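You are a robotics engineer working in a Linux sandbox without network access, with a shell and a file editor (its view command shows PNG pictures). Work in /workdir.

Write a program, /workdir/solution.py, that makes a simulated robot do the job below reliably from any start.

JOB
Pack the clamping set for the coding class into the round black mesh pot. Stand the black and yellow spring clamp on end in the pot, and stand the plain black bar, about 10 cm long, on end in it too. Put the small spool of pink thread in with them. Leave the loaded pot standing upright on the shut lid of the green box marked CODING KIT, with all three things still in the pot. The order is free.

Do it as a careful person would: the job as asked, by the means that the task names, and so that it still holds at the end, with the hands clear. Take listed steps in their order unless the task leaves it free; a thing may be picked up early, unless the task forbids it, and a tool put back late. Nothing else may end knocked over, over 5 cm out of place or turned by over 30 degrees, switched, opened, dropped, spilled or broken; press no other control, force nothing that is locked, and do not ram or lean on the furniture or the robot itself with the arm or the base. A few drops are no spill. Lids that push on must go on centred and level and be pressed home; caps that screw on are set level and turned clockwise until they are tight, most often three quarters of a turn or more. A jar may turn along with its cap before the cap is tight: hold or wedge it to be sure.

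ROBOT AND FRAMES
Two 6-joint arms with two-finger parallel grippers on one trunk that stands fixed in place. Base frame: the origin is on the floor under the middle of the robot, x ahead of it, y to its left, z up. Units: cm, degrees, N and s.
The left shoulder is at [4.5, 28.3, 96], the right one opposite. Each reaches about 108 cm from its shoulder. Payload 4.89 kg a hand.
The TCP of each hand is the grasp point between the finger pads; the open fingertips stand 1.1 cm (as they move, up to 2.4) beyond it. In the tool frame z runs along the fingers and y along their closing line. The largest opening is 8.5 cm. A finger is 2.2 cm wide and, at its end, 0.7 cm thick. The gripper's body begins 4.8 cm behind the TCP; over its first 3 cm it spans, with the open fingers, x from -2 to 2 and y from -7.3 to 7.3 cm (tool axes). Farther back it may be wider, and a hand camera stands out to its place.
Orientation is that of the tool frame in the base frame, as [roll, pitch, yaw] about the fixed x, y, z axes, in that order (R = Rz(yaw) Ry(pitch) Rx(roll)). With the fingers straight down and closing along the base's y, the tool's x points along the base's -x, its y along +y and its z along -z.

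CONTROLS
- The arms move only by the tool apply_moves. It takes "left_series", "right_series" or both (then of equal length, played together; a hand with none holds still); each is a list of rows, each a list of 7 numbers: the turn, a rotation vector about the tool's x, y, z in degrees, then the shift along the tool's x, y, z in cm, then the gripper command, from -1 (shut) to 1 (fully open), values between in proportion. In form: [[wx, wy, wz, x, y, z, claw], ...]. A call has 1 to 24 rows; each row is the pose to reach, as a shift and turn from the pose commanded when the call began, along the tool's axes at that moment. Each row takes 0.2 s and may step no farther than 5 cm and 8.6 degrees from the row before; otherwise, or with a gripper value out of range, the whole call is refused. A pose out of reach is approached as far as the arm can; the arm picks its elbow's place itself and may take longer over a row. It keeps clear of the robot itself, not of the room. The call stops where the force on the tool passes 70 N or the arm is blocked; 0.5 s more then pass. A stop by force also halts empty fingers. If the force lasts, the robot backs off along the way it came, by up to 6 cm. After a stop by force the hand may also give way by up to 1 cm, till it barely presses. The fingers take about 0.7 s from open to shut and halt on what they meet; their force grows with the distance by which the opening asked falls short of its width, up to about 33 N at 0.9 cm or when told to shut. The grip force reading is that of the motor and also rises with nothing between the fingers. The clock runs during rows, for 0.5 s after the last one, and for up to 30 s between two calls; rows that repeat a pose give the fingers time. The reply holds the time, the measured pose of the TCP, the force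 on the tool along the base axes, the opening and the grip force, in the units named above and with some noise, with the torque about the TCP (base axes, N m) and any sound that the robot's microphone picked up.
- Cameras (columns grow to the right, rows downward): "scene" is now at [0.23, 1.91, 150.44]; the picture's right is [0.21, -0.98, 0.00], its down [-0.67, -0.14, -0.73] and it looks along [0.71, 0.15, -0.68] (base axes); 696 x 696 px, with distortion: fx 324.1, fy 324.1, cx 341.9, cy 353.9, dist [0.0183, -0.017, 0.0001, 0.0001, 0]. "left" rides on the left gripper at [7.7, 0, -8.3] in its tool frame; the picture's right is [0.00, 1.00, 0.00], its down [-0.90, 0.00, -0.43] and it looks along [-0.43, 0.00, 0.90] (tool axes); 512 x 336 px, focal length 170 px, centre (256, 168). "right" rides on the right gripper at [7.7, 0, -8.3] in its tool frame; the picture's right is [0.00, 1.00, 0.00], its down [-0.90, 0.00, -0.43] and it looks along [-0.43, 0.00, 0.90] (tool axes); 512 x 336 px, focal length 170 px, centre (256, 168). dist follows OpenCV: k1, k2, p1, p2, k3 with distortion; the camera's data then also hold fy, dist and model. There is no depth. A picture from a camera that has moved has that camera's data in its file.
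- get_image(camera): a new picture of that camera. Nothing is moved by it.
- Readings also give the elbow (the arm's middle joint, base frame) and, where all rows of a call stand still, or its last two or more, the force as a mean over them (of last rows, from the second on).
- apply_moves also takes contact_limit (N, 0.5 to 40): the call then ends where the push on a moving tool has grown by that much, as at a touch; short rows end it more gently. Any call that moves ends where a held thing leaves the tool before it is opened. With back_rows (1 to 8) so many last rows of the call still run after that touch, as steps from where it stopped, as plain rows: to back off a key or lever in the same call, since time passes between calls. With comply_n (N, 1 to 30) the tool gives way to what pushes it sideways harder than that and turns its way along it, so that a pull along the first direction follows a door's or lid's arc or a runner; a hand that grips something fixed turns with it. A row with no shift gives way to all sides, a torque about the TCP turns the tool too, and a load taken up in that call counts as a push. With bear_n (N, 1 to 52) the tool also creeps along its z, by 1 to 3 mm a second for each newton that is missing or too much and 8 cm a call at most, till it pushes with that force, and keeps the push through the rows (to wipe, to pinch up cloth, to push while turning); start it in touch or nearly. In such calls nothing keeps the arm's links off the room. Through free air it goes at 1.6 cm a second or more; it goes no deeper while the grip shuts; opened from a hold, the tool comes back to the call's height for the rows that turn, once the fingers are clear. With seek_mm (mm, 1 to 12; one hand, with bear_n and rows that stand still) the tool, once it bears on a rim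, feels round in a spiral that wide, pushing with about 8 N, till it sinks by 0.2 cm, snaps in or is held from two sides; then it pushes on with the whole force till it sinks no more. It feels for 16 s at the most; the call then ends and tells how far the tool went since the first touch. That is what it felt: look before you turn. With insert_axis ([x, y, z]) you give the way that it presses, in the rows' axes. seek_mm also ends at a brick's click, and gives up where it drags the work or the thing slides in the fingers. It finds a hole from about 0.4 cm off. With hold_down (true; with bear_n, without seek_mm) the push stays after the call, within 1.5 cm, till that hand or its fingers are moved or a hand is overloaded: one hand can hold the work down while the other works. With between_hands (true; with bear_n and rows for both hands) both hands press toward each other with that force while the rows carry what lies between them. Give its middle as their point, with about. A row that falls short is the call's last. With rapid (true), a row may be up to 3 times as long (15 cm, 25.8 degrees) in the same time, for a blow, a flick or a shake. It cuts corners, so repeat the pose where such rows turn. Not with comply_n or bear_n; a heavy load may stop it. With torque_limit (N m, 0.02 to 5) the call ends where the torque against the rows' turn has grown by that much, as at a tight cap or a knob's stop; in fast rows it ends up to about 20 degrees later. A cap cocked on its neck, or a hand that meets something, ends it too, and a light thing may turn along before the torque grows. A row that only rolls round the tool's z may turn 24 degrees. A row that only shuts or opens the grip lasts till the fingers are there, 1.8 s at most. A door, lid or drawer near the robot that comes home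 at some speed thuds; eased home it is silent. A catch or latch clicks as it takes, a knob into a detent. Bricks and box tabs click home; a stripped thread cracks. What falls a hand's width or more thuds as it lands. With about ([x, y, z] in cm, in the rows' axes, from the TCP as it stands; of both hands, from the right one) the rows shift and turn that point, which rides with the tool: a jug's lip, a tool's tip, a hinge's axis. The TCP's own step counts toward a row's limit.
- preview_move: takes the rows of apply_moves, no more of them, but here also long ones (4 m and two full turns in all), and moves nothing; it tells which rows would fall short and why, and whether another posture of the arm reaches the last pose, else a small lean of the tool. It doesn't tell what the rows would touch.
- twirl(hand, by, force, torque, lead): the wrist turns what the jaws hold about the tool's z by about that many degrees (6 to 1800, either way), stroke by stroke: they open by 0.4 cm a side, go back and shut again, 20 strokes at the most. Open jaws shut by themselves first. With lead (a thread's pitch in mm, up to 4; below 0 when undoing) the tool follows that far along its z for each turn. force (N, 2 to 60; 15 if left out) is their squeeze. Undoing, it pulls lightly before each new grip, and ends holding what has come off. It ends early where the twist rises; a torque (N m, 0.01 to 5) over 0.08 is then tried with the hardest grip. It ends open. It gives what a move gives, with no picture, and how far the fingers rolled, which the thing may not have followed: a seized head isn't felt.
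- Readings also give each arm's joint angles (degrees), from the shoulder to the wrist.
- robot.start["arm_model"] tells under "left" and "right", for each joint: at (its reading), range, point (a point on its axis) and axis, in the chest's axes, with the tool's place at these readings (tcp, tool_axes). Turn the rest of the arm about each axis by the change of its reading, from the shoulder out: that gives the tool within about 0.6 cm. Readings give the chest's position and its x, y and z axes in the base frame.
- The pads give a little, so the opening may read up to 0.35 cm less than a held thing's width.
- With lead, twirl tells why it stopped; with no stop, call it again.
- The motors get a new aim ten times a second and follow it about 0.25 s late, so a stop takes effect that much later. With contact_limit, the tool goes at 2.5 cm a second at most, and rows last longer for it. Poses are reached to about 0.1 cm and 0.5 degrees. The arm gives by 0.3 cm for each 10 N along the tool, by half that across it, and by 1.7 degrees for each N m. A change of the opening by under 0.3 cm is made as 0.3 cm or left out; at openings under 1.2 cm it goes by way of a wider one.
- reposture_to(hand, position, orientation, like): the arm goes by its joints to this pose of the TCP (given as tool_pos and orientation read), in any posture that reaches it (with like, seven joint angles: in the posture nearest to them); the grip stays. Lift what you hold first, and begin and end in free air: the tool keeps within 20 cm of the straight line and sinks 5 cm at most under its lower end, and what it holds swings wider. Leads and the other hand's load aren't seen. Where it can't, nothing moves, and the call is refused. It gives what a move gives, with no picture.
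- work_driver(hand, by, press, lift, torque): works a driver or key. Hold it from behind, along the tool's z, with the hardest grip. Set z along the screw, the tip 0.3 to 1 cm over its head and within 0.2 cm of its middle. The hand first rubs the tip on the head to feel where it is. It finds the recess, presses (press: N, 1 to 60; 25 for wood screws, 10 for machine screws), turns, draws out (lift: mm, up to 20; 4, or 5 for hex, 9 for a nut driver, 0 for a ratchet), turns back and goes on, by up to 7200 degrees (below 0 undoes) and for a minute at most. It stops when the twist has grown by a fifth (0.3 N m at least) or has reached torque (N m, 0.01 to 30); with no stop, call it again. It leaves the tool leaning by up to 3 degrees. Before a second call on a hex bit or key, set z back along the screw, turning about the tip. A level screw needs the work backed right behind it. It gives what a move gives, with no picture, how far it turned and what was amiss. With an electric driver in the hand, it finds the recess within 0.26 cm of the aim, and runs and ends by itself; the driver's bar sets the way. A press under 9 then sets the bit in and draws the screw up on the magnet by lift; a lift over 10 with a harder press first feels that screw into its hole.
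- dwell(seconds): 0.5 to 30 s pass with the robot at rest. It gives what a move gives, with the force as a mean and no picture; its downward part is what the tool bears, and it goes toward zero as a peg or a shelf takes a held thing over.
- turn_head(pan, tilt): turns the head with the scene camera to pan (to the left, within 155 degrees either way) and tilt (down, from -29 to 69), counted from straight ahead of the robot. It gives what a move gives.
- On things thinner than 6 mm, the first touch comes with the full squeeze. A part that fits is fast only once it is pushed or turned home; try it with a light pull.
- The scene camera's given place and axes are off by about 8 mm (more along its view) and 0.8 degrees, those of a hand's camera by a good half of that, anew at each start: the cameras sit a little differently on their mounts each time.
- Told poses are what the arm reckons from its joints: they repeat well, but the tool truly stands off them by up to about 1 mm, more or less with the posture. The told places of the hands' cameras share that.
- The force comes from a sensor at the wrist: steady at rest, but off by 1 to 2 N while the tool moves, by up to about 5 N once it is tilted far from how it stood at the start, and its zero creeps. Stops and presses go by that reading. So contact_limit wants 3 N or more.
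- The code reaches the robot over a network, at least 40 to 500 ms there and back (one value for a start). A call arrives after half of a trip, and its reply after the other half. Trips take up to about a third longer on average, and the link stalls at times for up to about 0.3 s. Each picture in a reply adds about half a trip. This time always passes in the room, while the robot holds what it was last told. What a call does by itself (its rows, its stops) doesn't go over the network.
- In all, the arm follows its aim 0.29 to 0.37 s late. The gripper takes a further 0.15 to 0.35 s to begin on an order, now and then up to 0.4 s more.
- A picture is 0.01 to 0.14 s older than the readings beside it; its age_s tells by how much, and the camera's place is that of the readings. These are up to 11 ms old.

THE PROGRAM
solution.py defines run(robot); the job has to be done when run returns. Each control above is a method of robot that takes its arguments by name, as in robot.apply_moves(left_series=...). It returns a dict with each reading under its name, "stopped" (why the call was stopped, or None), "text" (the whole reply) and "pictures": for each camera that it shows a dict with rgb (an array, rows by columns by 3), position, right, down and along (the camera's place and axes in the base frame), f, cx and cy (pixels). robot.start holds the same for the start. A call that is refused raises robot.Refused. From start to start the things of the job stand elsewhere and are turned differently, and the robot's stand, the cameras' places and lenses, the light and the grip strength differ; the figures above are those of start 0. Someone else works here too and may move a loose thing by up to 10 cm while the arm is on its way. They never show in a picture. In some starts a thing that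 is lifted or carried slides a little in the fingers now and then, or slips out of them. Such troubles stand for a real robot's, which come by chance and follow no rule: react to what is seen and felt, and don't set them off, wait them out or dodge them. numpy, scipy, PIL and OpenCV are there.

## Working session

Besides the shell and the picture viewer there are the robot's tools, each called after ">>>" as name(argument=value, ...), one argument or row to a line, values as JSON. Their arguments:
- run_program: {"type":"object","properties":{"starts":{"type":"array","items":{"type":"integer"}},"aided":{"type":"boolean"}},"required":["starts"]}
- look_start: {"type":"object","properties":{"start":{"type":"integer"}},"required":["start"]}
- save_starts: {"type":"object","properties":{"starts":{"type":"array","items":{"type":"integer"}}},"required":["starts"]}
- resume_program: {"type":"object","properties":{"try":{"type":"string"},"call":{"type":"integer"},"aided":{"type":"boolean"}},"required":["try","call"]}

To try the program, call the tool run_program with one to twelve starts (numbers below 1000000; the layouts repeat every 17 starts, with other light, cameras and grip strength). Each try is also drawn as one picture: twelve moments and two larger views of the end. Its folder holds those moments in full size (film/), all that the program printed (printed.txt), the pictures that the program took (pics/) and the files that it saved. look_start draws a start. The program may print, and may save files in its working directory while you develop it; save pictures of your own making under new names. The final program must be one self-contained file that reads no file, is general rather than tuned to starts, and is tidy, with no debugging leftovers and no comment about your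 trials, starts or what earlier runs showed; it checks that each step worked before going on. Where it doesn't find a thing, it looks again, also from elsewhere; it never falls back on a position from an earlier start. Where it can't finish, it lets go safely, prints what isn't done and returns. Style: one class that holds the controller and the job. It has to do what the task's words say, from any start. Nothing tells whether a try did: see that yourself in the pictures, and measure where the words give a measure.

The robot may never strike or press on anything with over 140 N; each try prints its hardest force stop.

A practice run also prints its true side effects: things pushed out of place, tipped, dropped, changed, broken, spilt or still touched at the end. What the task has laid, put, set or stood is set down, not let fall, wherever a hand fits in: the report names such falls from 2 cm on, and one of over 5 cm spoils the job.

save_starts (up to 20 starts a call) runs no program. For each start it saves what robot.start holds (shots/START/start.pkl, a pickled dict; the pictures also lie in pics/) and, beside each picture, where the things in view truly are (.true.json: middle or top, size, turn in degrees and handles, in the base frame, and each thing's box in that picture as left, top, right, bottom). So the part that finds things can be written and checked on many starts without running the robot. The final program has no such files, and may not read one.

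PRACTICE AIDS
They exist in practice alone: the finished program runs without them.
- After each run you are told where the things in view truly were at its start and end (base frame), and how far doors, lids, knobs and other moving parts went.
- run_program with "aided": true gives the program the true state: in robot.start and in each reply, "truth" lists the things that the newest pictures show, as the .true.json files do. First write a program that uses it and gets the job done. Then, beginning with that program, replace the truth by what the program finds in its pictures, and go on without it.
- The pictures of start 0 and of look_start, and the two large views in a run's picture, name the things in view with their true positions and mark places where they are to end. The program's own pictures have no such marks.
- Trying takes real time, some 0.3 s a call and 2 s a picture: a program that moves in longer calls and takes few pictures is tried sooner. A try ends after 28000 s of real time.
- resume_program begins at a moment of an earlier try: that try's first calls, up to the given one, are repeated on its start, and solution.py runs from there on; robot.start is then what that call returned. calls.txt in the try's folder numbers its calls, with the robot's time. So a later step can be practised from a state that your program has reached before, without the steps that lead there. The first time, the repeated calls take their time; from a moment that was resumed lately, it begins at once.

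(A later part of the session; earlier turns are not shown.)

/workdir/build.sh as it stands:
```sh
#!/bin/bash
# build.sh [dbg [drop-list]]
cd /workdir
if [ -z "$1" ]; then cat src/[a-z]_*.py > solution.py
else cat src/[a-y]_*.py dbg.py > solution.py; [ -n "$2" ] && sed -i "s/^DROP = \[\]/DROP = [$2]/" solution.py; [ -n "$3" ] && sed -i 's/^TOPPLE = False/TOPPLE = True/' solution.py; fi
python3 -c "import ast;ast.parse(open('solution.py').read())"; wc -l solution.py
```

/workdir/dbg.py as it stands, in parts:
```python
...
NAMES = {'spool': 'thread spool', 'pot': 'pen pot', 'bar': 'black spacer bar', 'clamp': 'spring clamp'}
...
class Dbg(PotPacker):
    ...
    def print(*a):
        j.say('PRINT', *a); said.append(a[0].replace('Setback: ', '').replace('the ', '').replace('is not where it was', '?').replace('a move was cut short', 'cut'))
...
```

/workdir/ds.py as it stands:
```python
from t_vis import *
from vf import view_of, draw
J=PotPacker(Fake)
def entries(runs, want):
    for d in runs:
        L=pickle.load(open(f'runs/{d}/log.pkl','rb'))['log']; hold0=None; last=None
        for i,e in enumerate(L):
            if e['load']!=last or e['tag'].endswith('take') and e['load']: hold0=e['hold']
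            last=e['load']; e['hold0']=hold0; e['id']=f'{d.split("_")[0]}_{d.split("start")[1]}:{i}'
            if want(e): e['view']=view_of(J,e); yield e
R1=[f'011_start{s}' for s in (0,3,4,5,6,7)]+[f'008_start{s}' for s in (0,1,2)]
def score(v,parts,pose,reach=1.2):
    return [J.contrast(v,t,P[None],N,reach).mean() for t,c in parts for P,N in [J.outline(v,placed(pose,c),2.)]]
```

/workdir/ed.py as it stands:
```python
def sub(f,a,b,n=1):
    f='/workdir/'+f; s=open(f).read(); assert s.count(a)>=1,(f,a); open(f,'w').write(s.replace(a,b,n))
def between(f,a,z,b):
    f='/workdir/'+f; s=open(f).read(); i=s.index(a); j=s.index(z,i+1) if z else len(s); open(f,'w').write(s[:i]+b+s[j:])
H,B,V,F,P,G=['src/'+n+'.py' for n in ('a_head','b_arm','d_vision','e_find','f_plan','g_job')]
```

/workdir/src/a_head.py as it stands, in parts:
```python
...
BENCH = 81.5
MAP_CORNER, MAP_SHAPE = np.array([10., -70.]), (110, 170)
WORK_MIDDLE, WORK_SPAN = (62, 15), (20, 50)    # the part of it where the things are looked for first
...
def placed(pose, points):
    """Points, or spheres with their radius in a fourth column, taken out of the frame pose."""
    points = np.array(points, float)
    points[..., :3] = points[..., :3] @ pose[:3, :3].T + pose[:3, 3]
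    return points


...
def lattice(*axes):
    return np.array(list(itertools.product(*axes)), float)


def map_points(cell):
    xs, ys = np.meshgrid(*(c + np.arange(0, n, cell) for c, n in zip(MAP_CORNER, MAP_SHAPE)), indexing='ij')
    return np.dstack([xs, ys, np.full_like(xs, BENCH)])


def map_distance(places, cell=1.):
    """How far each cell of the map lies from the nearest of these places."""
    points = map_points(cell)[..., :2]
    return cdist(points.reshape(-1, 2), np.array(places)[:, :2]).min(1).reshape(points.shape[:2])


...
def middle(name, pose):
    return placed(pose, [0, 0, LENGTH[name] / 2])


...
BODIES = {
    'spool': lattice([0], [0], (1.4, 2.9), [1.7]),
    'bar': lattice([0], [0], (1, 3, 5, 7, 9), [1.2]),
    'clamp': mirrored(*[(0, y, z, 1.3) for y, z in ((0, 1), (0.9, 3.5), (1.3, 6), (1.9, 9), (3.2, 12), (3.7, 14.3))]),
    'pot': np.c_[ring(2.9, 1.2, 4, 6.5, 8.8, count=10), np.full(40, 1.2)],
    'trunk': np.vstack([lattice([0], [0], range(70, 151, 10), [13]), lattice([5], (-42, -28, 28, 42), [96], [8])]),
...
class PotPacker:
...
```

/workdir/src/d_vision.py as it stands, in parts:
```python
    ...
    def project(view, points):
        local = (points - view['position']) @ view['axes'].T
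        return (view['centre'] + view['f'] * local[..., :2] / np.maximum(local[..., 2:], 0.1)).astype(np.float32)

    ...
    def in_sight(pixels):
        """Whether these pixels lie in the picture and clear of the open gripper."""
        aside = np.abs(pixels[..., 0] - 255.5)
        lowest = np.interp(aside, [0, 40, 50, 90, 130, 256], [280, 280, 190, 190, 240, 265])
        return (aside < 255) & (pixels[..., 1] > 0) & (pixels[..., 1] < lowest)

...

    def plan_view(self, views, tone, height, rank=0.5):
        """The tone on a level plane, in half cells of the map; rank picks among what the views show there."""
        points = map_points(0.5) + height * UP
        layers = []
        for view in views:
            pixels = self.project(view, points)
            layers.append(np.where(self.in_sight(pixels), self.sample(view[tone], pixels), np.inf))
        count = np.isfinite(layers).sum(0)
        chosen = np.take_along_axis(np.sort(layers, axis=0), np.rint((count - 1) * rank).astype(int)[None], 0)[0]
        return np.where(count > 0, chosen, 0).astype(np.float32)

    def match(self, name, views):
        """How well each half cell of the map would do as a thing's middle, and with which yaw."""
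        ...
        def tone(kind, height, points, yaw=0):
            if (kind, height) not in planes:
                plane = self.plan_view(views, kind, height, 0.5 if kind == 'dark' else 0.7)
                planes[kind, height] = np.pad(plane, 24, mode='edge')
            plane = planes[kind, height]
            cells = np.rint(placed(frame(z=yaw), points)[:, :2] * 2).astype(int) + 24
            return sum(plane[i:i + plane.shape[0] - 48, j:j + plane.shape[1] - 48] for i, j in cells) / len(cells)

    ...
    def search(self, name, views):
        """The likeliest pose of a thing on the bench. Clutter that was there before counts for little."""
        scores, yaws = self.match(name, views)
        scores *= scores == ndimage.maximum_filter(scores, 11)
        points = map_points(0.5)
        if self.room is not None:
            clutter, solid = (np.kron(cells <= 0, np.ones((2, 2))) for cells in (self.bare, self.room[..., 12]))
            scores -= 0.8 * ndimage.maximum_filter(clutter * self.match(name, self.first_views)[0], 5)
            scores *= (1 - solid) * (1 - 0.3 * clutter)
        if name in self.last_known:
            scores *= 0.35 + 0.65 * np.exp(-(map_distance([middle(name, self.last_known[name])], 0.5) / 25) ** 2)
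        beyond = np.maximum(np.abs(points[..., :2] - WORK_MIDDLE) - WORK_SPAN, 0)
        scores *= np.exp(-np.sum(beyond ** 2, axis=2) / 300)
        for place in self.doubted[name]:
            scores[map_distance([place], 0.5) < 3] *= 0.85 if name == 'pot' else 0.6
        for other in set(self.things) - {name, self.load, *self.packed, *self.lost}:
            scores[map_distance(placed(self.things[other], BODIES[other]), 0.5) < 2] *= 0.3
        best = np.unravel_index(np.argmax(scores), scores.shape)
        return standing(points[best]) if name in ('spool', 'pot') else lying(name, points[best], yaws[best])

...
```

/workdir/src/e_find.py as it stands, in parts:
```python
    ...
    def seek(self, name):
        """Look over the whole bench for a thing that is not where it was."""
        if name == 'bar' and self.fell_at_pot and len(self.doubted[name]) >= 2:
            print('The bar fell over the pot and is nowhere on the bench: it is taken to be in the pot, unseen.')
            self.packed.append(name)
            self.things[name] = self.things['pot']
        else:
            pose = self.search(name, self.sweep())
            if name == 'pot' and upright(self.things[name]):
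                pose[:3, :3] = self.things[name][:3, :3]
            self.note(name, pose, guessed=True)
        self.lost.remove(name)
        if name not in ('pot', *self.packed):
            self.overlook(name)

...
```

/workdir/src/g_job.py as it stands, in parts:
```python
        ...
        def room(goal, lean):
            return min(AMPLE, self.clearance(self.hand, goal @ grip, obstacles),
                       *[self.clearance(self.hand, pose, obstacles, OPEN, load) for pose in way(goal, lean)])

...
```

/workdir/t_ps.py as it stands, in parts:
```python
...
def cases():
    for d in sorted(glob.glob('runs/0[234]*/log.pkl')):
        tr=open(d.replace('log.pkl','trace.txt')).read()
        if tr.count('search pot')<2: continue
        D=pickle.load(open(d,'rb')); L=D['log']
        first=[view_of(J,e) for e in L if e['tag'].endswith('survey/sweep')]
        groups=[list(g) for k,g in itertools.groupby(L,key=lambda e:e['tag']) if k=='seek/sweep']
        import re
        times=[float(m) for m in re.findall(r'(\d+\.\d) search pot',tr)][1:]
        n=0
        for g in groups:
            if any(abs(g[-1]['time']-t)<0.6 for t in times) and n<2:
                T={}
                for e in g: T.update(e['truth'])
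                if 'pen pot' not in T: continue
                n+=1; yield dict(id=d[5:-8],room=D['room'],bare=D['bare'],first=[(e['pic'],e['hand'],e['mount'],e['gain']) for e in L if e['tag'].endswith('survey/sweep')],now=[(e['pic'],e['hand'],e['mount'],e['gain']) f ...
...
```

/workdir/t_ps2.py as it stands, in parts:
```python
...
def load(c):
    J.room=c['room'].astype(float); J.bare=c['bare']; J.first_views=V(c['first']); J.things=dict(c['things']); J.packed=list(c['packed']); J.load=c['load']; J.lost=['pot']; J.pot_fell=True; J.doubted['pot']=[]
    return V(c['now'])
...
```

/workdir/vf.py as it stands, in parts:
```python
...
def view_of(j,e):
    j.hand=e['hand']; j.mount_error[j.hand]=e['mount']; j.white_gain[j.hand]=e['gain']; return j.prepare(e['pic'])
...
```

```bash
cd /workdir && grep -v 'fit pot\|inspect_pot\|fit spool' runs/046_start126/trace.txt | cut -c1-200 | sed -n '14,56p'
```

```text
  97.3 PRINT DROP spool 40
  97.3 PIC 22 insert spool:[64.9, 10.7, 84.0] t0 z81.9 pot:[63.5, 12.1, 86.4] t0 z81.5
  99.1 PRINT Setback: the spool has slipped out.
 107.4 plan bar left tilt 46.0 slot 47.0 cpu 0.19
 115.6 PIC 24 take spool:[64.9, 10.7, 84.0] t0 z81.9 pot:[63.5, 12.1, 86.4] t0 z81.5
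 115.6   fit bar 0/1 found [1.0, 0.8] m 0.55 moved [0.53, 0.19] err [0.1, 0.07, 0.0] 
 118.3 PIC 25 take spool:[64.9, 10.7, 84.0] t0 z81.9 pot:[63.5, 12.1, 86.4] t0 z81.5
 118.3   fit bar 0/1 found [1.0, 0.76] m 0.53 moved [0.03, 0.06] err [0.11, 0.09, 0.0] 
 124.9   grip 1.6 21.8
 127.9   STOP left stopped in row 5 (left hand): the held thing left the tool; the commanded pose is now the measured one short [-0.04, -0.02, -7.66] F [-0.3, 0.8, 0.1] op 0.0 z 90.58
 127.9 PRINT Setback: a move was cut short.
 160.7 search bar [54.5, 3.0, 82.4] true [54.9, 3.1, 82.4] 0
 164.8 PIC 36 seek/overlook spool:[64.9, 10.7, 84.0] t0 z81.9 pot:[63.5, 12.1, 86.4] t0 z81.5
 164.8   fit bar 0/1 found [1.0, 0.7] m 0.53 moved [0.53, 0.17] err [0.02, 0.19, 0.0] 
 164.8 plan bar left tilt 46.0 slot 37.0 cpu 0.16
 170.4 PIC 37 take spool:[64.9, 10.7, 84.0] t0 z81.9 pot:[63.5, 12.1, 86.4] t0 z81.5
 170.4   fit bar 0/1 found [1.0, 0.8] m 0.52 moved [0.18, 0.29] err [0.13, 0.07, 0.0] 
 173.2 PIC 38 take spool:[64.9, 10.7, 84.0] t0 z81.9 pot:[63.5, 12.1, 86.4] t0 z81.5
 173.2   fit bar 0/1 found [0.99, 0.76] m 0.53 moved [0.05, 0.01] err [0.08, 0.07, 0.0] 
 179.6   grip 1.6 22.2
 183.8 PIC 39 take spool:[64.9, 10.7, 84.0] t0 z81.9 pot:[63.5, 12.1, 86.4] t0 z81.5 bar:[55.0, 3.1, 96.4] t0 z95.5
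 185.6   fit bar 0/16 found [0.99, 0.76] m 0.55 moved [0.0, 0.0] err [-0.02, 0.07, 0.0] 
 191.0   STOP left stopped in row 16 (left hand): the held thing left the tool; the commanded pose is now the measured one short [-1.24, -0.75, -1.58] F [0.0, 0.5, 0.0] op 0.0 z 103.92 heard: thud
 191.0 PRINT Setback: a move was cut short.
 219.2 search bar [63.5, 12.5, 82.4] true [72.5, 8.7, 85.3] 90
 223.9 PIC 50 seek/overlook spool:[64.9, 10.7, 84.0] t0 z81.9 pot:[63.5, 12.1, 86.4] t0 z81.5
 223.9   fit bar 0/1 found [0.38, 0.6] m 0.16 moved [1.15, 4.19] err [-7.86, 4.46, -2.9] NONE
 223.9 PRINT Setback: the bar is not where it was.
 251.4 search bar [43.0, 11.5, 82.4] true [72.5, 8.7, 85.3] 90
 255.9 PIC 61 seek/overlook spool:[64.9, 10.7, 84.0] t0 z81.9 pot:[63.5, 12.1, 86.4] t0 z81.5
 255.9   fit bar 0/1 found [0.42, 0.1] m 0.11 moved [0.85, 0.05] err [-28.68, 3.03, -2.9] NONE
 255.9 PRINT Setback: the bar is not where it was.
 284.3 search bar [63.5, 12.5, 82.4] true [72.5, 8.7, 85.3] 90
 288.9 PIC 72 seek/overlook spool:[64.9, 10.7, 84.0] t0 z81.9 pot:[63.5, 12.1, 86.4] t0 z81.5
 288.9   fit bar 0/1 found [0.31, 0.5] m 0.15 moved [0.71, 2.03] err [-8.7, 3.03, -2.9] NONE
 288.9 PRINT Setback: the bar is not where it was.
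 316.4 search bar [72.5, 9.0, 82.4] true [72.5, 8.7, 85.3] 90
 321.2 PIC 83 seek/overlook spool:[64.9, 10.7, 84.0] t0 z81.9 pot:[63.5, 12.1, 86.4] t0 z81.5
 321.2   fit bar 0/1 found [0.78, 0.67] m 0.3 moved [0.9, 0.09] err [0.87, 0.06, -2.9] 
 321.2 plan bar None cpu 0.42
 323.4 PIC 84 make_room/overlook spool:[64.9, 10.7, 84.0] t0 z81.9 pot:[63.5, 12.1, 86.4] t0 z81.5
 323.4   fit bar 0/1 found [0.67, 0.67] m 0.29 moved [0.07, 0.92] err [0.87, 0.05, -2.9] 
 326.8 PIC 85 make_room/take spool:[64.9, 10.7, 84.0] t0 z81.9 pot:[63.5, 12.1, 86.4] t0 z81.5
```

```bash
cd /workdir && python3 vf.py 3 x3 046_start126 83 84 >/dev/null; grep -v 'fit pot\|inspect_pot\|fit spool' runs/046_start126/trace.txt | cut -c1-170 | sed -n '57,90p'; echo; grep -v 'fit \|inspect_pot\|PIC' runs/046_start125/trace.txt | cut -c1-190 | sed -n '27,58p'
```

```text
 326.8   fit bar 0/1 found [0.61, 0.2] m 0.12 moved [2.99, 0.28] err [-2.12, -0.02, -2.9] NONE
 326.8 PRINT Setback: the bar is not where it was.
 355.7 search bar [63.5, 12.5, 82.4] true [72.5, 8.7, 85.3] 90
 360.5 PIC 96 seek/overlook spool:[64.9, 10.7, 84.0] t0 z81.9 pot:[63.5, 12.1, 86.4] t0 z81.5
 360.5   fit bar 0/1 found [0.29, 0.56] m 0.19 moved [0.89, 10.49] err [-8.16, 4.24, -2.9] NONE
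 360.5 PRINT Setback: the bar is not where it was.
 388.8 search bar [63.5, 12.5, 82.4] true [72.5, 8.7, 85.3] 90
 393.5 PIC 107 seek/overlook spool:[64.9, 10.7, 84.0] t0 z81.9 pot:[63.5, 12.1, 86.4] t0 z81.5
 393.5   fit bar 0/1 found [0.36, 0.6] m 0.14 moved [1.93, 6.42] err [-7.39, 3.81, -2.9] NONE
 393.5 PRINT Setback: the bar is not where it was.
 422.5 search bar [43.0, 12.5, 82.4] true [72.5, 8.7, 85.3] 90
 427.1 PIC 118 seek/overlook spool:[64.9, 10.7, 84.0] t0 z81.9 pot:[63.5, 12.1, 86.4] t0 z81.5
 427.1   fit bar 0/1 found [0.45, 0.2] m 0.14 moved [0.88, 0.26] err [-28.59, 3.8, -2.9] NONE
 427.1 PRINT Setback: the bar is not where it was.
 454.6 search bar [72.5, 9.5, 82.4] true [72.5, 8.7, 85.3] 90
 459.4 PIC 129 seek/overlook spool:[64.9, 10.7, 84.0] t0 z81.9 pot:[63.5, 12.1, 86.4] t0 z81.5
 459.4   fit bar 0/1 found [0.76, 0.67] m 0.29 moved [1.33, 17.15] err [0.73, 0.65, -2.9] 
 459.4 plan bar None cpu 0.35
 462.4 PIC 130 make_room/overlook spool:[64.9, 10.7, 84.0] t0 z81.9 pot:[63.5, 12.1, 86.4] t0 z81.5
 462.4   fit bar 0/1 found [0.74, 0.67] m 0.35 moved [0.08, 5.08] err [0.84, 0.18, -2.9] 
 465.6 PIC 131 make_room/take spool:[64.9, 10.7, 84.0] t0 z81.9 pot:[63.5, 12.1, 86.4] t0 z81.5
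 465.6   fit bar 0/1 found [0.64, 0.0] m 0.12 moved [0.11, 0.82] err [0.91, 0.19, -2.9] NONE
 465.6 PRINT Setback: the bar is not where it was.
 494.0 search bar [63.0, 12.5, 82.4] true [72.5, 8.7, 85.3] 90
 498.5 PIC 142 seek/overlook spool:[64.9, 10.7, 84.0] t0 z81.9 pot:[63.5, 12.1, 86.4] t0 z81.5
 498.5   fit bar 0/1 found [0.29, 0.78] m 0.22 moved [1.1, 11.23] err [-8.12, 4.28, -2.9] NONE
 498.5 PRINT Setback: the bar is not where it was.
 527.4 search bar [77.5, 29.0, 82.4] true [72.5, 8.7, 85.3] 90
 533.0 PIC 153 seek/overlook spool:[64.9, 10.7, 84.0] t0 z81.9 pot:[63.5, 12.1, 86.4] t0 z81.5
 533.0   fit bar 0/1 found [0.44, 0.14] m 0.13 moved [0.77, 1.15] err [5.61, 19.76, -2.9] NONE
 533.0 PRINT Setback: the bar is not where it was.
 560.7 search bar [63.5, 12.5, 82.4] true [72.5, 8.7, 85.3] 90
 565.5 PIC 164 seek/overlook spool:[64.9, 10.7, 84.0] t0 z81.9 pot:[63.5, 12.1, 86.4] t0 z81.5
 565.5   fit bar 0/1 found [0.38, 0.6] m 0.16 moved [1.16, 3.93] err [-7.9, 4.5, -2.9] NONE

 282.5   grip 0.0 24.3
 294.3   STOP left touch short [0.07, 0.02, 0.62] F [0.0, -0.2, 1.8] op 0.0 z 86.06
 296.9 PRINT bear False [-1.25, -6.09, 0.32] [-0.1, 1.4, 1.4]
 296.9   STOP left touch short [-1.25, -6.09, 0.32] F [-0.1, 1.4, 1.4] op 0.0 z 86.08
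 324.4 search spool [61.0, -25.0, 83.65] true [61.3, -24.1, 82.9] 90
 327.3 PRINT Setback: the spool is off its place.
 358.0   grip 2.75 32.6
 380.3   STOP right touch short [0.12, 0.05, 2.78] F [0.6, 2.3, 1.7] op 2.75 z 86.19
 388.2 plan spool left tilt 16.0 slot -44.0 cpu 1.04
 411.1   grip 2.75 32.1
 416.2 plan spool left tilt 16.0 slot -44.0 cpu 0.68
 421.8   STOP left  short [0.0, 0.0, 0.0] F [-1.0, 0.1, -0.7] op 0.0 z 98.86 heard: thud, thud NOWHY [0.0, 0.0] [23.2, 30.3, 0.0, 79.1, 124.1, 85.2, -14.9] 3.0]|right_elbow: [-7.69, -22.5, 1
 421.8   grip 0.0 23.7
 421.8 PRINT DROP spool 40
 421.8 PRINT Setback: a move was cut short.
 448.2 search spool [72.5, 5.5, 83.65] true [1.9, -34.6, 1.4] 90
 451.6 PRINT Setback: the spool is not where it was.
 474.9 search spool [82.5, 64.5, 83.65] true [1.9, -34.6, 1.4] 90
 481.2 PRINT Setback: the spool is not where it was.
 506.4 search spool [73.5, 8.5, 83.65] true [1.9, -34.6, 1.4] 90
 509.8 PRINT Setback: the spool is not where it was.
 533.4 search spool [69.5, 7.0, 83.65] true [1.9, -34.6, 1.4] 90
 536.9 PRINT Setback: the spool is not where it was.
 561.2 search spool [82.0, 64.5, 83.65] true [1.9, -34.6, 1.4] 90
 568.1   STOP left  short [0.32, -0.39, -0.49] F [0.1, 0.5, -0.4] op 8.53 z 105.01 NOWHY [0.7, 0.55] [-25.5, 29.1, 0.0, 69.7, 108.7, 90.4, 4.1] .4, 67.4, 90.3, -53.1]|right_elbow: [-7.69, -2
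 568.1 PRINT Setback: a move was cut short.
 573.5 plan spool left tilt 16.0 slot 44.0 cpu 0.79
 580.5 PRINT Setback: the spool is not where it was.
 607.0 search spool [82.5, 65.5, 83.65] true [1.9, -34.6, 1.4] 90
 614.4 PRINT Setback: the spool is not where it was.
 640.5 search spool [72.0, 6.0, 83.65] true [1.9, -34.6, 1.4] 90
 643.9 PRINT Setback: the spool is not where it was.
```

View /workdir/v/a.png

```text
read_image /workdir/v/a.png failed: ret.returncode=1, ret.stderr=b'convert: the picture is 4608x1008 pixels; each side may be at most 4096\n'
```

```bash
cd /workdir && python3 vf.py 2 x5,60 046_start126 83 85 >/dev/null; python3 -c "
import cv2; a=cv2.imread('v/a.png'); print(a.shape); cv2.imwrite('v/a.png',cv2.resize(a,None,fx=1100/a.shape[1],fy=1100/a.shape[1],interpolation=cv2.INTER_AREA))"
```

```text
(600, 1200, 3)
```

View /workdir/v/a.png

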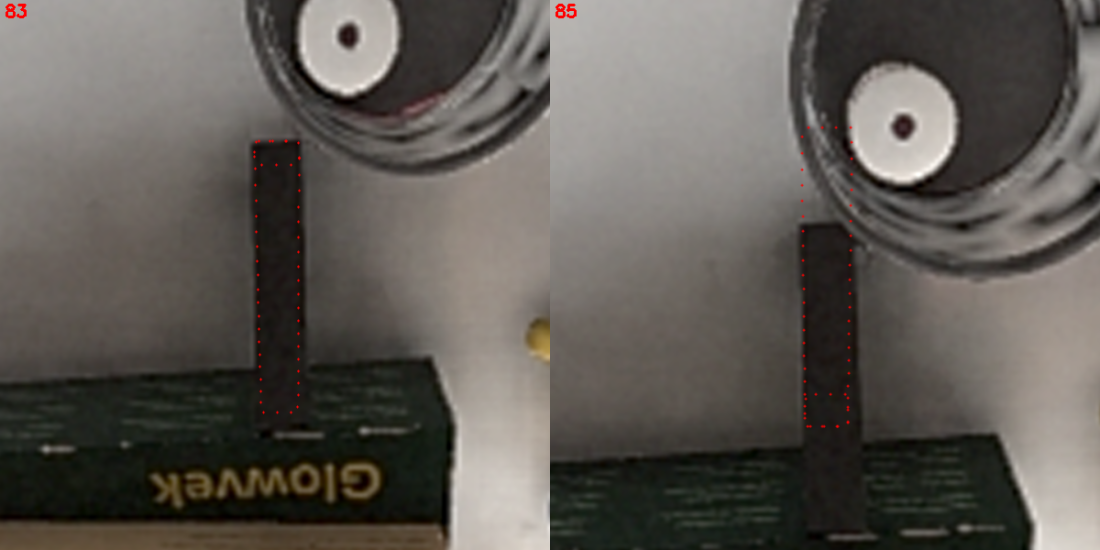

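```bash
cd /workdir && cat > t_sc.py <<'E'
from ds import *
import glob,re
out=[]
for d in sorted(glob.glob('runs/0[234]*/log.pkl'))[int(sys.argv[1])::2]:
    tr=open(d.replace('log.pkl','trace.txt')).read()
    S=[(float(t),n) for t,n in re.findall(r'(\d+\.\d) search (\w+)',tr)][4:]
    if not S: continue
    D=pickle.load(open(d,'rb')); L=D['log']
    first=[view_of(J,e) for e in L if e['tag'].endswith('survey/sweep')][-9:]
    if not first or D['bare'] is None: continue
    J.room=D['room'].astype(float); J.bare=D['bare']; seen={}
    for k,g in itertools.groupby(L,key=lambda e:e['tag']):
        g=list(g)
        if k!='seek/sweep': continue
        g=g[:9]; name=[n for t,n in S if abs(g[-1]['time']-t)<0.8]
        if not name or name[0]=='pot': continue
        name=name[0]; T={}
        for e in g: T.update(e['truth'])
        if NAMES[name] not in T: continue
        c=np.array(T[NAMES[name]]['centre'])
        if c[2]<80 or np.linalg.norm(c[:2]-T.get('pen pot',{'centre':[0,0]})['centre'][:2])<3.5: continue
        key=(name,*np.round(c)); 
        if key in seen: continue
        seen[key]=1; J.packed=g[0]['packed']
        out.append(dict(id=d[5:-8],name=name,c=c,now=J.match(name,[view_of(J,e) for e in g])[0],first=J.match(name,first)[0],bare=D['bare'],solid=J.room[...,12]<=0,things=g[0]['things'],packed=g[0]['packed']))
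pickle.dump(out,open(f'sc{sys.argv[1]}.pkl','wb')); print(len(out))
E
(timeout 570 python3 t_sc.py 0 & timeout 570 python3 t_sc.py 1; wait)
```

```text
56
59
```

```bash
cd /workdir && cat > t_sc2.py <<'E'
from ds import *
C=pickle.load(open('sc0.pkl','rb'))+pickle.load(open('sc1.pkl','rb'))
pts=map_points(0.5); be=np.exp(-np.sum(np.maximum(np.abs(pts[...,:2]-WORK_MIDDLE)-WORK_SPAN,0)**2,axis=2)/300)
for c in C:
    c['pk']=c['now']*(c['now']==ndimage.maximum_filter(c['now'],11)); c['d']=map_distance([middle(c['name'],c['things'][c['name']])],0.5)
    c['oth']=np.min([map_distance(placed(p,BODIES[o]),0.5) for o,p in c['things'].items() if o!=c['name'] and o not in c['packed']],0)
    c['err']=map_distance([c['c']],0.5)
def rank(c,base=.35,sig=25,cl=0,sub=.8,mf=5,w=.3,oth=.3,od=2):
    clutter,solid=(np.kron(x,np.ones((2,2))) for x in (c['bare']<=cl,c['solid']))
    s=c['pk']-sub*ndimage.maximum_filter(clutter*c['first'],mf)
    s=s*(1-solid)*(1-w*clutter)*(base+(1-base)*np.exp(-(c['d']/sig)**2))*be*np.where(c['oth']<od,oth,1)
    for k in range(12):
        b=np.unravel_index(np.argmax(s),s.shape)
        if c['err'][b]<(4.5 if c['name']!='spool' else 3): return k
        s[map_distance([pts[b]],0.5)<3]*=.6
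    return 12
if __name__=='__main__':
  for kw in (dict(base=.6,sig=20),{},dict(cl=1),dict(cl=2),dict(cl=1,mf=9),dict(cl=1,w=.5),dict(cl=1,od=3),dict(cl=1,oth=.15,od=2.5),dict(cl=1,mf=9,w=.5,oth=.15,od=2.5)):
    R=[(rank(c,**kw),c) for c in C]
    print(kw,sum(r for r,c in R),[f"{c['name'][0]}{c['id'][:3]}_{c['id'][9:]}:{r}" for r,c in R if r])
E
python3 t_sc2.py
```

```text
{'base': 0.6, 'sig': 20} 68 ['b024_50:3', 'b034_70:12', 'b043_94:2', 'c020_4:12', 'c020_4:12', 'c020_4:12', 'c020_4:12', 'b025_53:1', 'b046_126:2']
{} 68 ['b024_50:3', 'b034_70:12', 'b043_94:2', 'c020_4:12', 'c020_4:12', 'c020_4:12', 'c020_4:12', 'b025_53:1', 'b046_126:2']
{'cl': 1} 68 ['b024_50:3', 'b034_70:12', 'b043_94:2', 'c020_4:12', 'c020_4:12', 'c020_4:12', 'c020_4:12', 'b025_53:1', 'b046_126:2']
{'cl': 2} 71 ['b024_50:3', 'b034_70:12', 'c020_4:12', 'c020_4:12', 'c020_4:12', 'c020_4:12', 'b023_36:1', 'b025_53:1', 'b046_123:3', 'b046_123:1', 'b046_126:2']
{'cl': 1, 'mf': 9} 68 ['b024_50:3', 'b034_70:12', 'b043_94:2', 'c020_4:12', 'c020_4:12', 'c020_4:12', 'c020_4:12', 'b025_53:1', 'b046_126:2']
{'cl': 1, 'w': 0.5} 72 ['b024_50:3', 'b033_70:1', 'b033_70:1', 'b034_70:12', 'b038_73:1', 'b043_94:2', 'c020_4:12', 'c020_4:12', 'c020_4:12', 'c020_4:12', 'b025_53:1', 'b046_126:3']
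{'cl': 1, 'od': 3} 65 ['b024_50:3', 'b034_70:12', 'b043_94:2', 'c020_4:12', 'c020_4:12', 'c020_4:12', 'c020_4:12']
{'cl': 1, 'oth': 0.15, 'od': 2.5} 68 ['b024_50:3', 'b034_70:12', 'b043_94:2', 'c020_4:12', 'c020_4:12', 'c020_4:12', 'c020_4:12', 'b025_53:1', 'b046_126:2']
{'cl': 1, 'mf': 9, 'w': 0.5, 'oth': 0.15, 'od': 2.5} 70 ['b024_50:3', 'b034_70:12', 'b038_73:1', 'b043_94:2', 'c020_4:12', 'c020_4:12', 'c020_4:12', 'c020_4:12', 'b025_53:1', 'b046_126:3']
```

```bash
cd /workdir && cat > t_sc3.py <<'E'
from t_sc2 import *
for c in C:
    if c['name']=='bar' and rank(c,od=3):
        s=c['pk']*be; o=np.argsort(-s.ravel())[:40]; P=pts.reshape(-1,3)
        t=np.argmax(np.where(c['err']<4.5,c['pk'],0)); 
        print(c['id'],c['c'],'true',round(c['pk'].ravel()[t],2),'first',ndimage.maximum_filter(c['first'],5).ravel()[t].round(2),'bare',c['bare'][tuple(np.rint(P[t,:2]-MAP_CORNER).astype(int))],'d',c['d'].ravel()[t].round(),'oth',c['oth'].ravel()[t].round(1))
        print('   ',[(P[i,:2].tolist(),round(float(s.ravel()[i]),2),round(float(ndimage.maximum_filter(c['first'],5).ravel()[i]),2),float(c['bare'][tuple(np.minimum(np.rint(P[i,:2]-MAP_CORNER).astype(int),(109,169)))].round(1))) for i in o if P[i,0]<47][:3])
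print(np.percentile([np.max(np.where(c['err']<4.5,c['pk'],0)) for c in C if c['name']=='bar'],[0,5,10,25,50]))
E
python3 t_sc3.py
```

```text
024_start50 [64.7 16.6 82.4] true 0.72 first 0.0 bare 5.852349955359813 d 14.0 oth 16.7
    [([43.0, 57.0], 0.8, 0.0, 3.5), ([43.0, 64.0], 0.8, 0.0, 3.5), ([43.0, -22.0], 0.8, 0.0, 3.5)]
034_start70 [80.7 -7.  82.4] true 0.57 first 0.58 bare 0.0 d 80.0 oth 14.4
    [([37.5, 65.0], 0.64, 0.68, 0.0), ([37.5, 44.0], 0.64, 0.67, 0.0), ([37.5, 32.0], 0.64, 0.67, 0.0)]
043_start94 [63.5 19.  82.3] true 0.68 first 0.0 bare 6.800735254367722 d 12.0 oth 14.8
    [([42.5, 23.0], 0.8, 0.0, 2.0), ([42.5, 64.0], 0.8, 0.0, 2.0), ([42.5, 52.0], 0.8, 0.0, 2.0)]
[0.2685622  0.55155435 0.60416164 0.66500834 0.71648872]
```

```bash
cd /workdir && cat > t_sc4.py <<'E'
from ds import *
L=pickle.load(open('runs/043_start94/log.pkl','rb'))['log']
g=[e for e in L if e['tag']=='seek/sweep'][:9]; v=[view_of(J,e) for e in g]
a=J.plan_view(v,'light',1.2,0.7); im=cv2.cvtColor((np.clip(a,0,1)*255).astype(np.uint8),8)[30:170][::-1,::-1]
p=np.ascontiguousarray(v[4]['rgb'][:,:,::-1]); px=J.project(v[4],lattice([42.5],range(-20,60,2),[BENCH+1.2]))
for q in px: cv2.circle(p,tuple(int(x) for x in q),1,(0,0,255) if J.in_sight(q) else (255,0,0),-1)
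cv2.imwrite('v/a.png',np.hstack([cv2.resize(im,(816,336)),p])); print(g[0]['aim'][:3,3],g[0]['mount'])
E
python3 t_sc4.py
```

```text
[ 54. -62. 127.] [-0.30319133 -0.16884982 -0.46818883]
```

View /workdir/v/a.png

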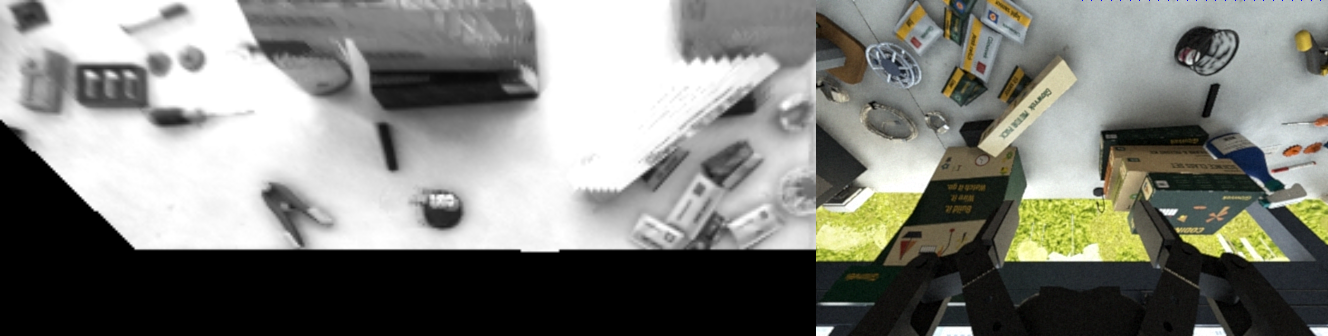

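```bash
cd /workdir && python3 - <<'E'
from ed import *
sub(V,"def plan_view(self, views, tone, height, rank=0.5):","def plan_view(self, views, tone, height, rank=0.5, unseen=0.):")
sub(V,"return np.where(count > 0, chosen, 0).astype","return np.where(count > 0, chosen, unseen).astype")
sub(V,"plane = self.plan_view(views, kind, height, 0.5 if kind == 'dark' else 0.7)","plane = self.plan_view(views, kind, height, 0.5 if kind == 'dark' else 0.7, float(kind == 'light'))")
sub(V,"BODIES[other]), 0.5) < 2] *= 0.3","BODIES[other]), 0.5) < 3] *= 0.3")
sub(F,"len(self.doubted[name]) >= 2:","len(self.doubted[name]) >= 3:")
E
awk 'length>120' src/*.py
cat > t_init.py <<'E'
from ds import *
import glob
bad=0;n=0
for d in sorted(glob.glob('runs/04[3-6]*/log.pkl')+glob.glob('runs/03[0-3]*/log.pkl'))[int(sys.argv[1])::2]:
    L=[e for e in pickle.load(open(d,'rb'))['log'] if 'survey' in e['tag']]
    if len(L)!=17: continue
    last={e['hand']:e for e in pickle.load(open(d,'rb'))['log'] if e['tag']!='survey/survey'}
    j=PotPacker(Fake); T={}
    for e in L:
        T.update(e['truth'])
        if e['hand'] in last: e['mount'],e['gain']=last[e['hand']]['mount'],last[e['hand']]['gain']
    v=[view_of(j,e) for e in L]
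    for name in ('pot','clamp','spool','bar'):
        j.things[name]=j.search(name,v); err=np.linalg.norm(middle(name,j.things[name])[:2]-T[NAMES[name]]['centre'][:2]); n+=1
        if err>(3.5 if name=='clamp' else 1.8): bad+=1; print(d,name,err.round(1),flush=True)
print(n,bad)
E
(timeout 570 python3 t_init.py 0 & timeout 570 python3 t_init.py 1; wait)
```

```text
124 0
124 0
```

```bash
cd /workdir && (timeout 560 python3 t_sc.py 0 & timeout 560 python3 t_sc.py 1; wait); python3 - <<'E'
from t_sc2 import *
R=[(rank(c,od=3),c) for c in C]
print(len(R),[f"{c['name'][0]}{c['id'][:3]}_{c['id'][9:]}:{r}" for r,c in R if r])
E
```

```text
56
59
115 ['b034_70:12', 'c020_4:12', 'c020_4:12', 'c020_4:12', 'c020_4:12', 'b046_126:1']
```

```bash
cd /workdir && ./build.sh && cp -r src src_v7 && cp solution.py fallback3.py && grep -n "truth\|pickle\|open(\|import " solution.py | head -20; tail -8 solution.py; python3 -m pyflakes solution.py 2>/dev/null | head; awk 'length>120' solution.py
```

```text
1418 solution.py
7:import itertools
9:import cv2
10:import numpy as np
11:from scipy import ndimage
12:from scipy.spatial.distance import cdist
13:from scipy.spatial.transform import Rotation
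            undone.append('the pot does not stand on the lid')
        for step in (self.unload, self.unload_here, self.park):
            self.attempt(step)
        print(f'Not done: {"; ".join(undone)}.' if undone else 'Done.')


def run(robot):
    PotPacker(robot).run()
```

>>> run_program(
  starts=[128],
)

```text
start 128: the program ran to its end; ended at 327 s after 183 calls; force stops 0; side effects: none; picture: runs/047_start128/film.png
truly, at the start (base frame, cm): thread spool middle [47.5, -24.5, 83.6], turned -24.0 degrees; pen pot middle [50.0, 7.7, 86.4], turned -157.0 degrees; spring clamp middle [48.7, 40.7, 82.7], turned 42.0 degrees; black spacer bar middle [60.5, -5.2, 82.4], turned 132.0 degrees; kit box middle [87.0, 11.3, 103.4], turned -91.0 degrees
truly, at the end (base frame, cm): thread spool middle [86.5, 8.4, 109.2], turned -94.0 degrees; pen pot middle [85.5, 10.4, 111.6], turned -179.0 degrees; spring clamp middle [84.9, 8.3, 114.6], turned 157.0 degrees; black spacer bar middle [87.7, 10.8, 112.1], turned -75.0 degrees; kit box middle [87.0, 11.3, 103.4], turned -91.0 degrees; lamp pouch middle [40.6, -45.2, 82.3], turned -48.0 degrees; fan pouch middle [47.0, -57.1, 83.6], turned -60.0 degrees; beeper pouch middle [46.6, -49.8, 82.2], turned -30.0 degrees; dial pouch middle [47.0, -59.1, 82.2], turned -52.0 degrees
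truly, parts that move: spray bottle trigger turns from 0 (shut) to 20 (open) degrees: -0 at the start, -0 to -0 on the way, -0 at the end; science class set lid turns from 0 (shut) to 130 (open) degrees: -0 at the start, -0 to -0 on the way, -0 at the end; coding kit lid turns from 0 (shut) to 130 (open) degrees: -0 at the start, -0 to -0 on the way, -0 at the end; first circuits lid turns from 0 (shut) to 130 (open) degrees: -0 at the start, -0 to -0 on the way, -0 at the end; motors kit lid turns from 0 (shut) to 130 (open) degrees: -0 at the start, -0 to -0 on the way, -0 at the end; middle window handle turns from 0 (shut) to 110 (open) degrees: -0 at the start, -0 to -0 on the way, -0 at the end
Setback: the bar is not where it was.
Done.
```

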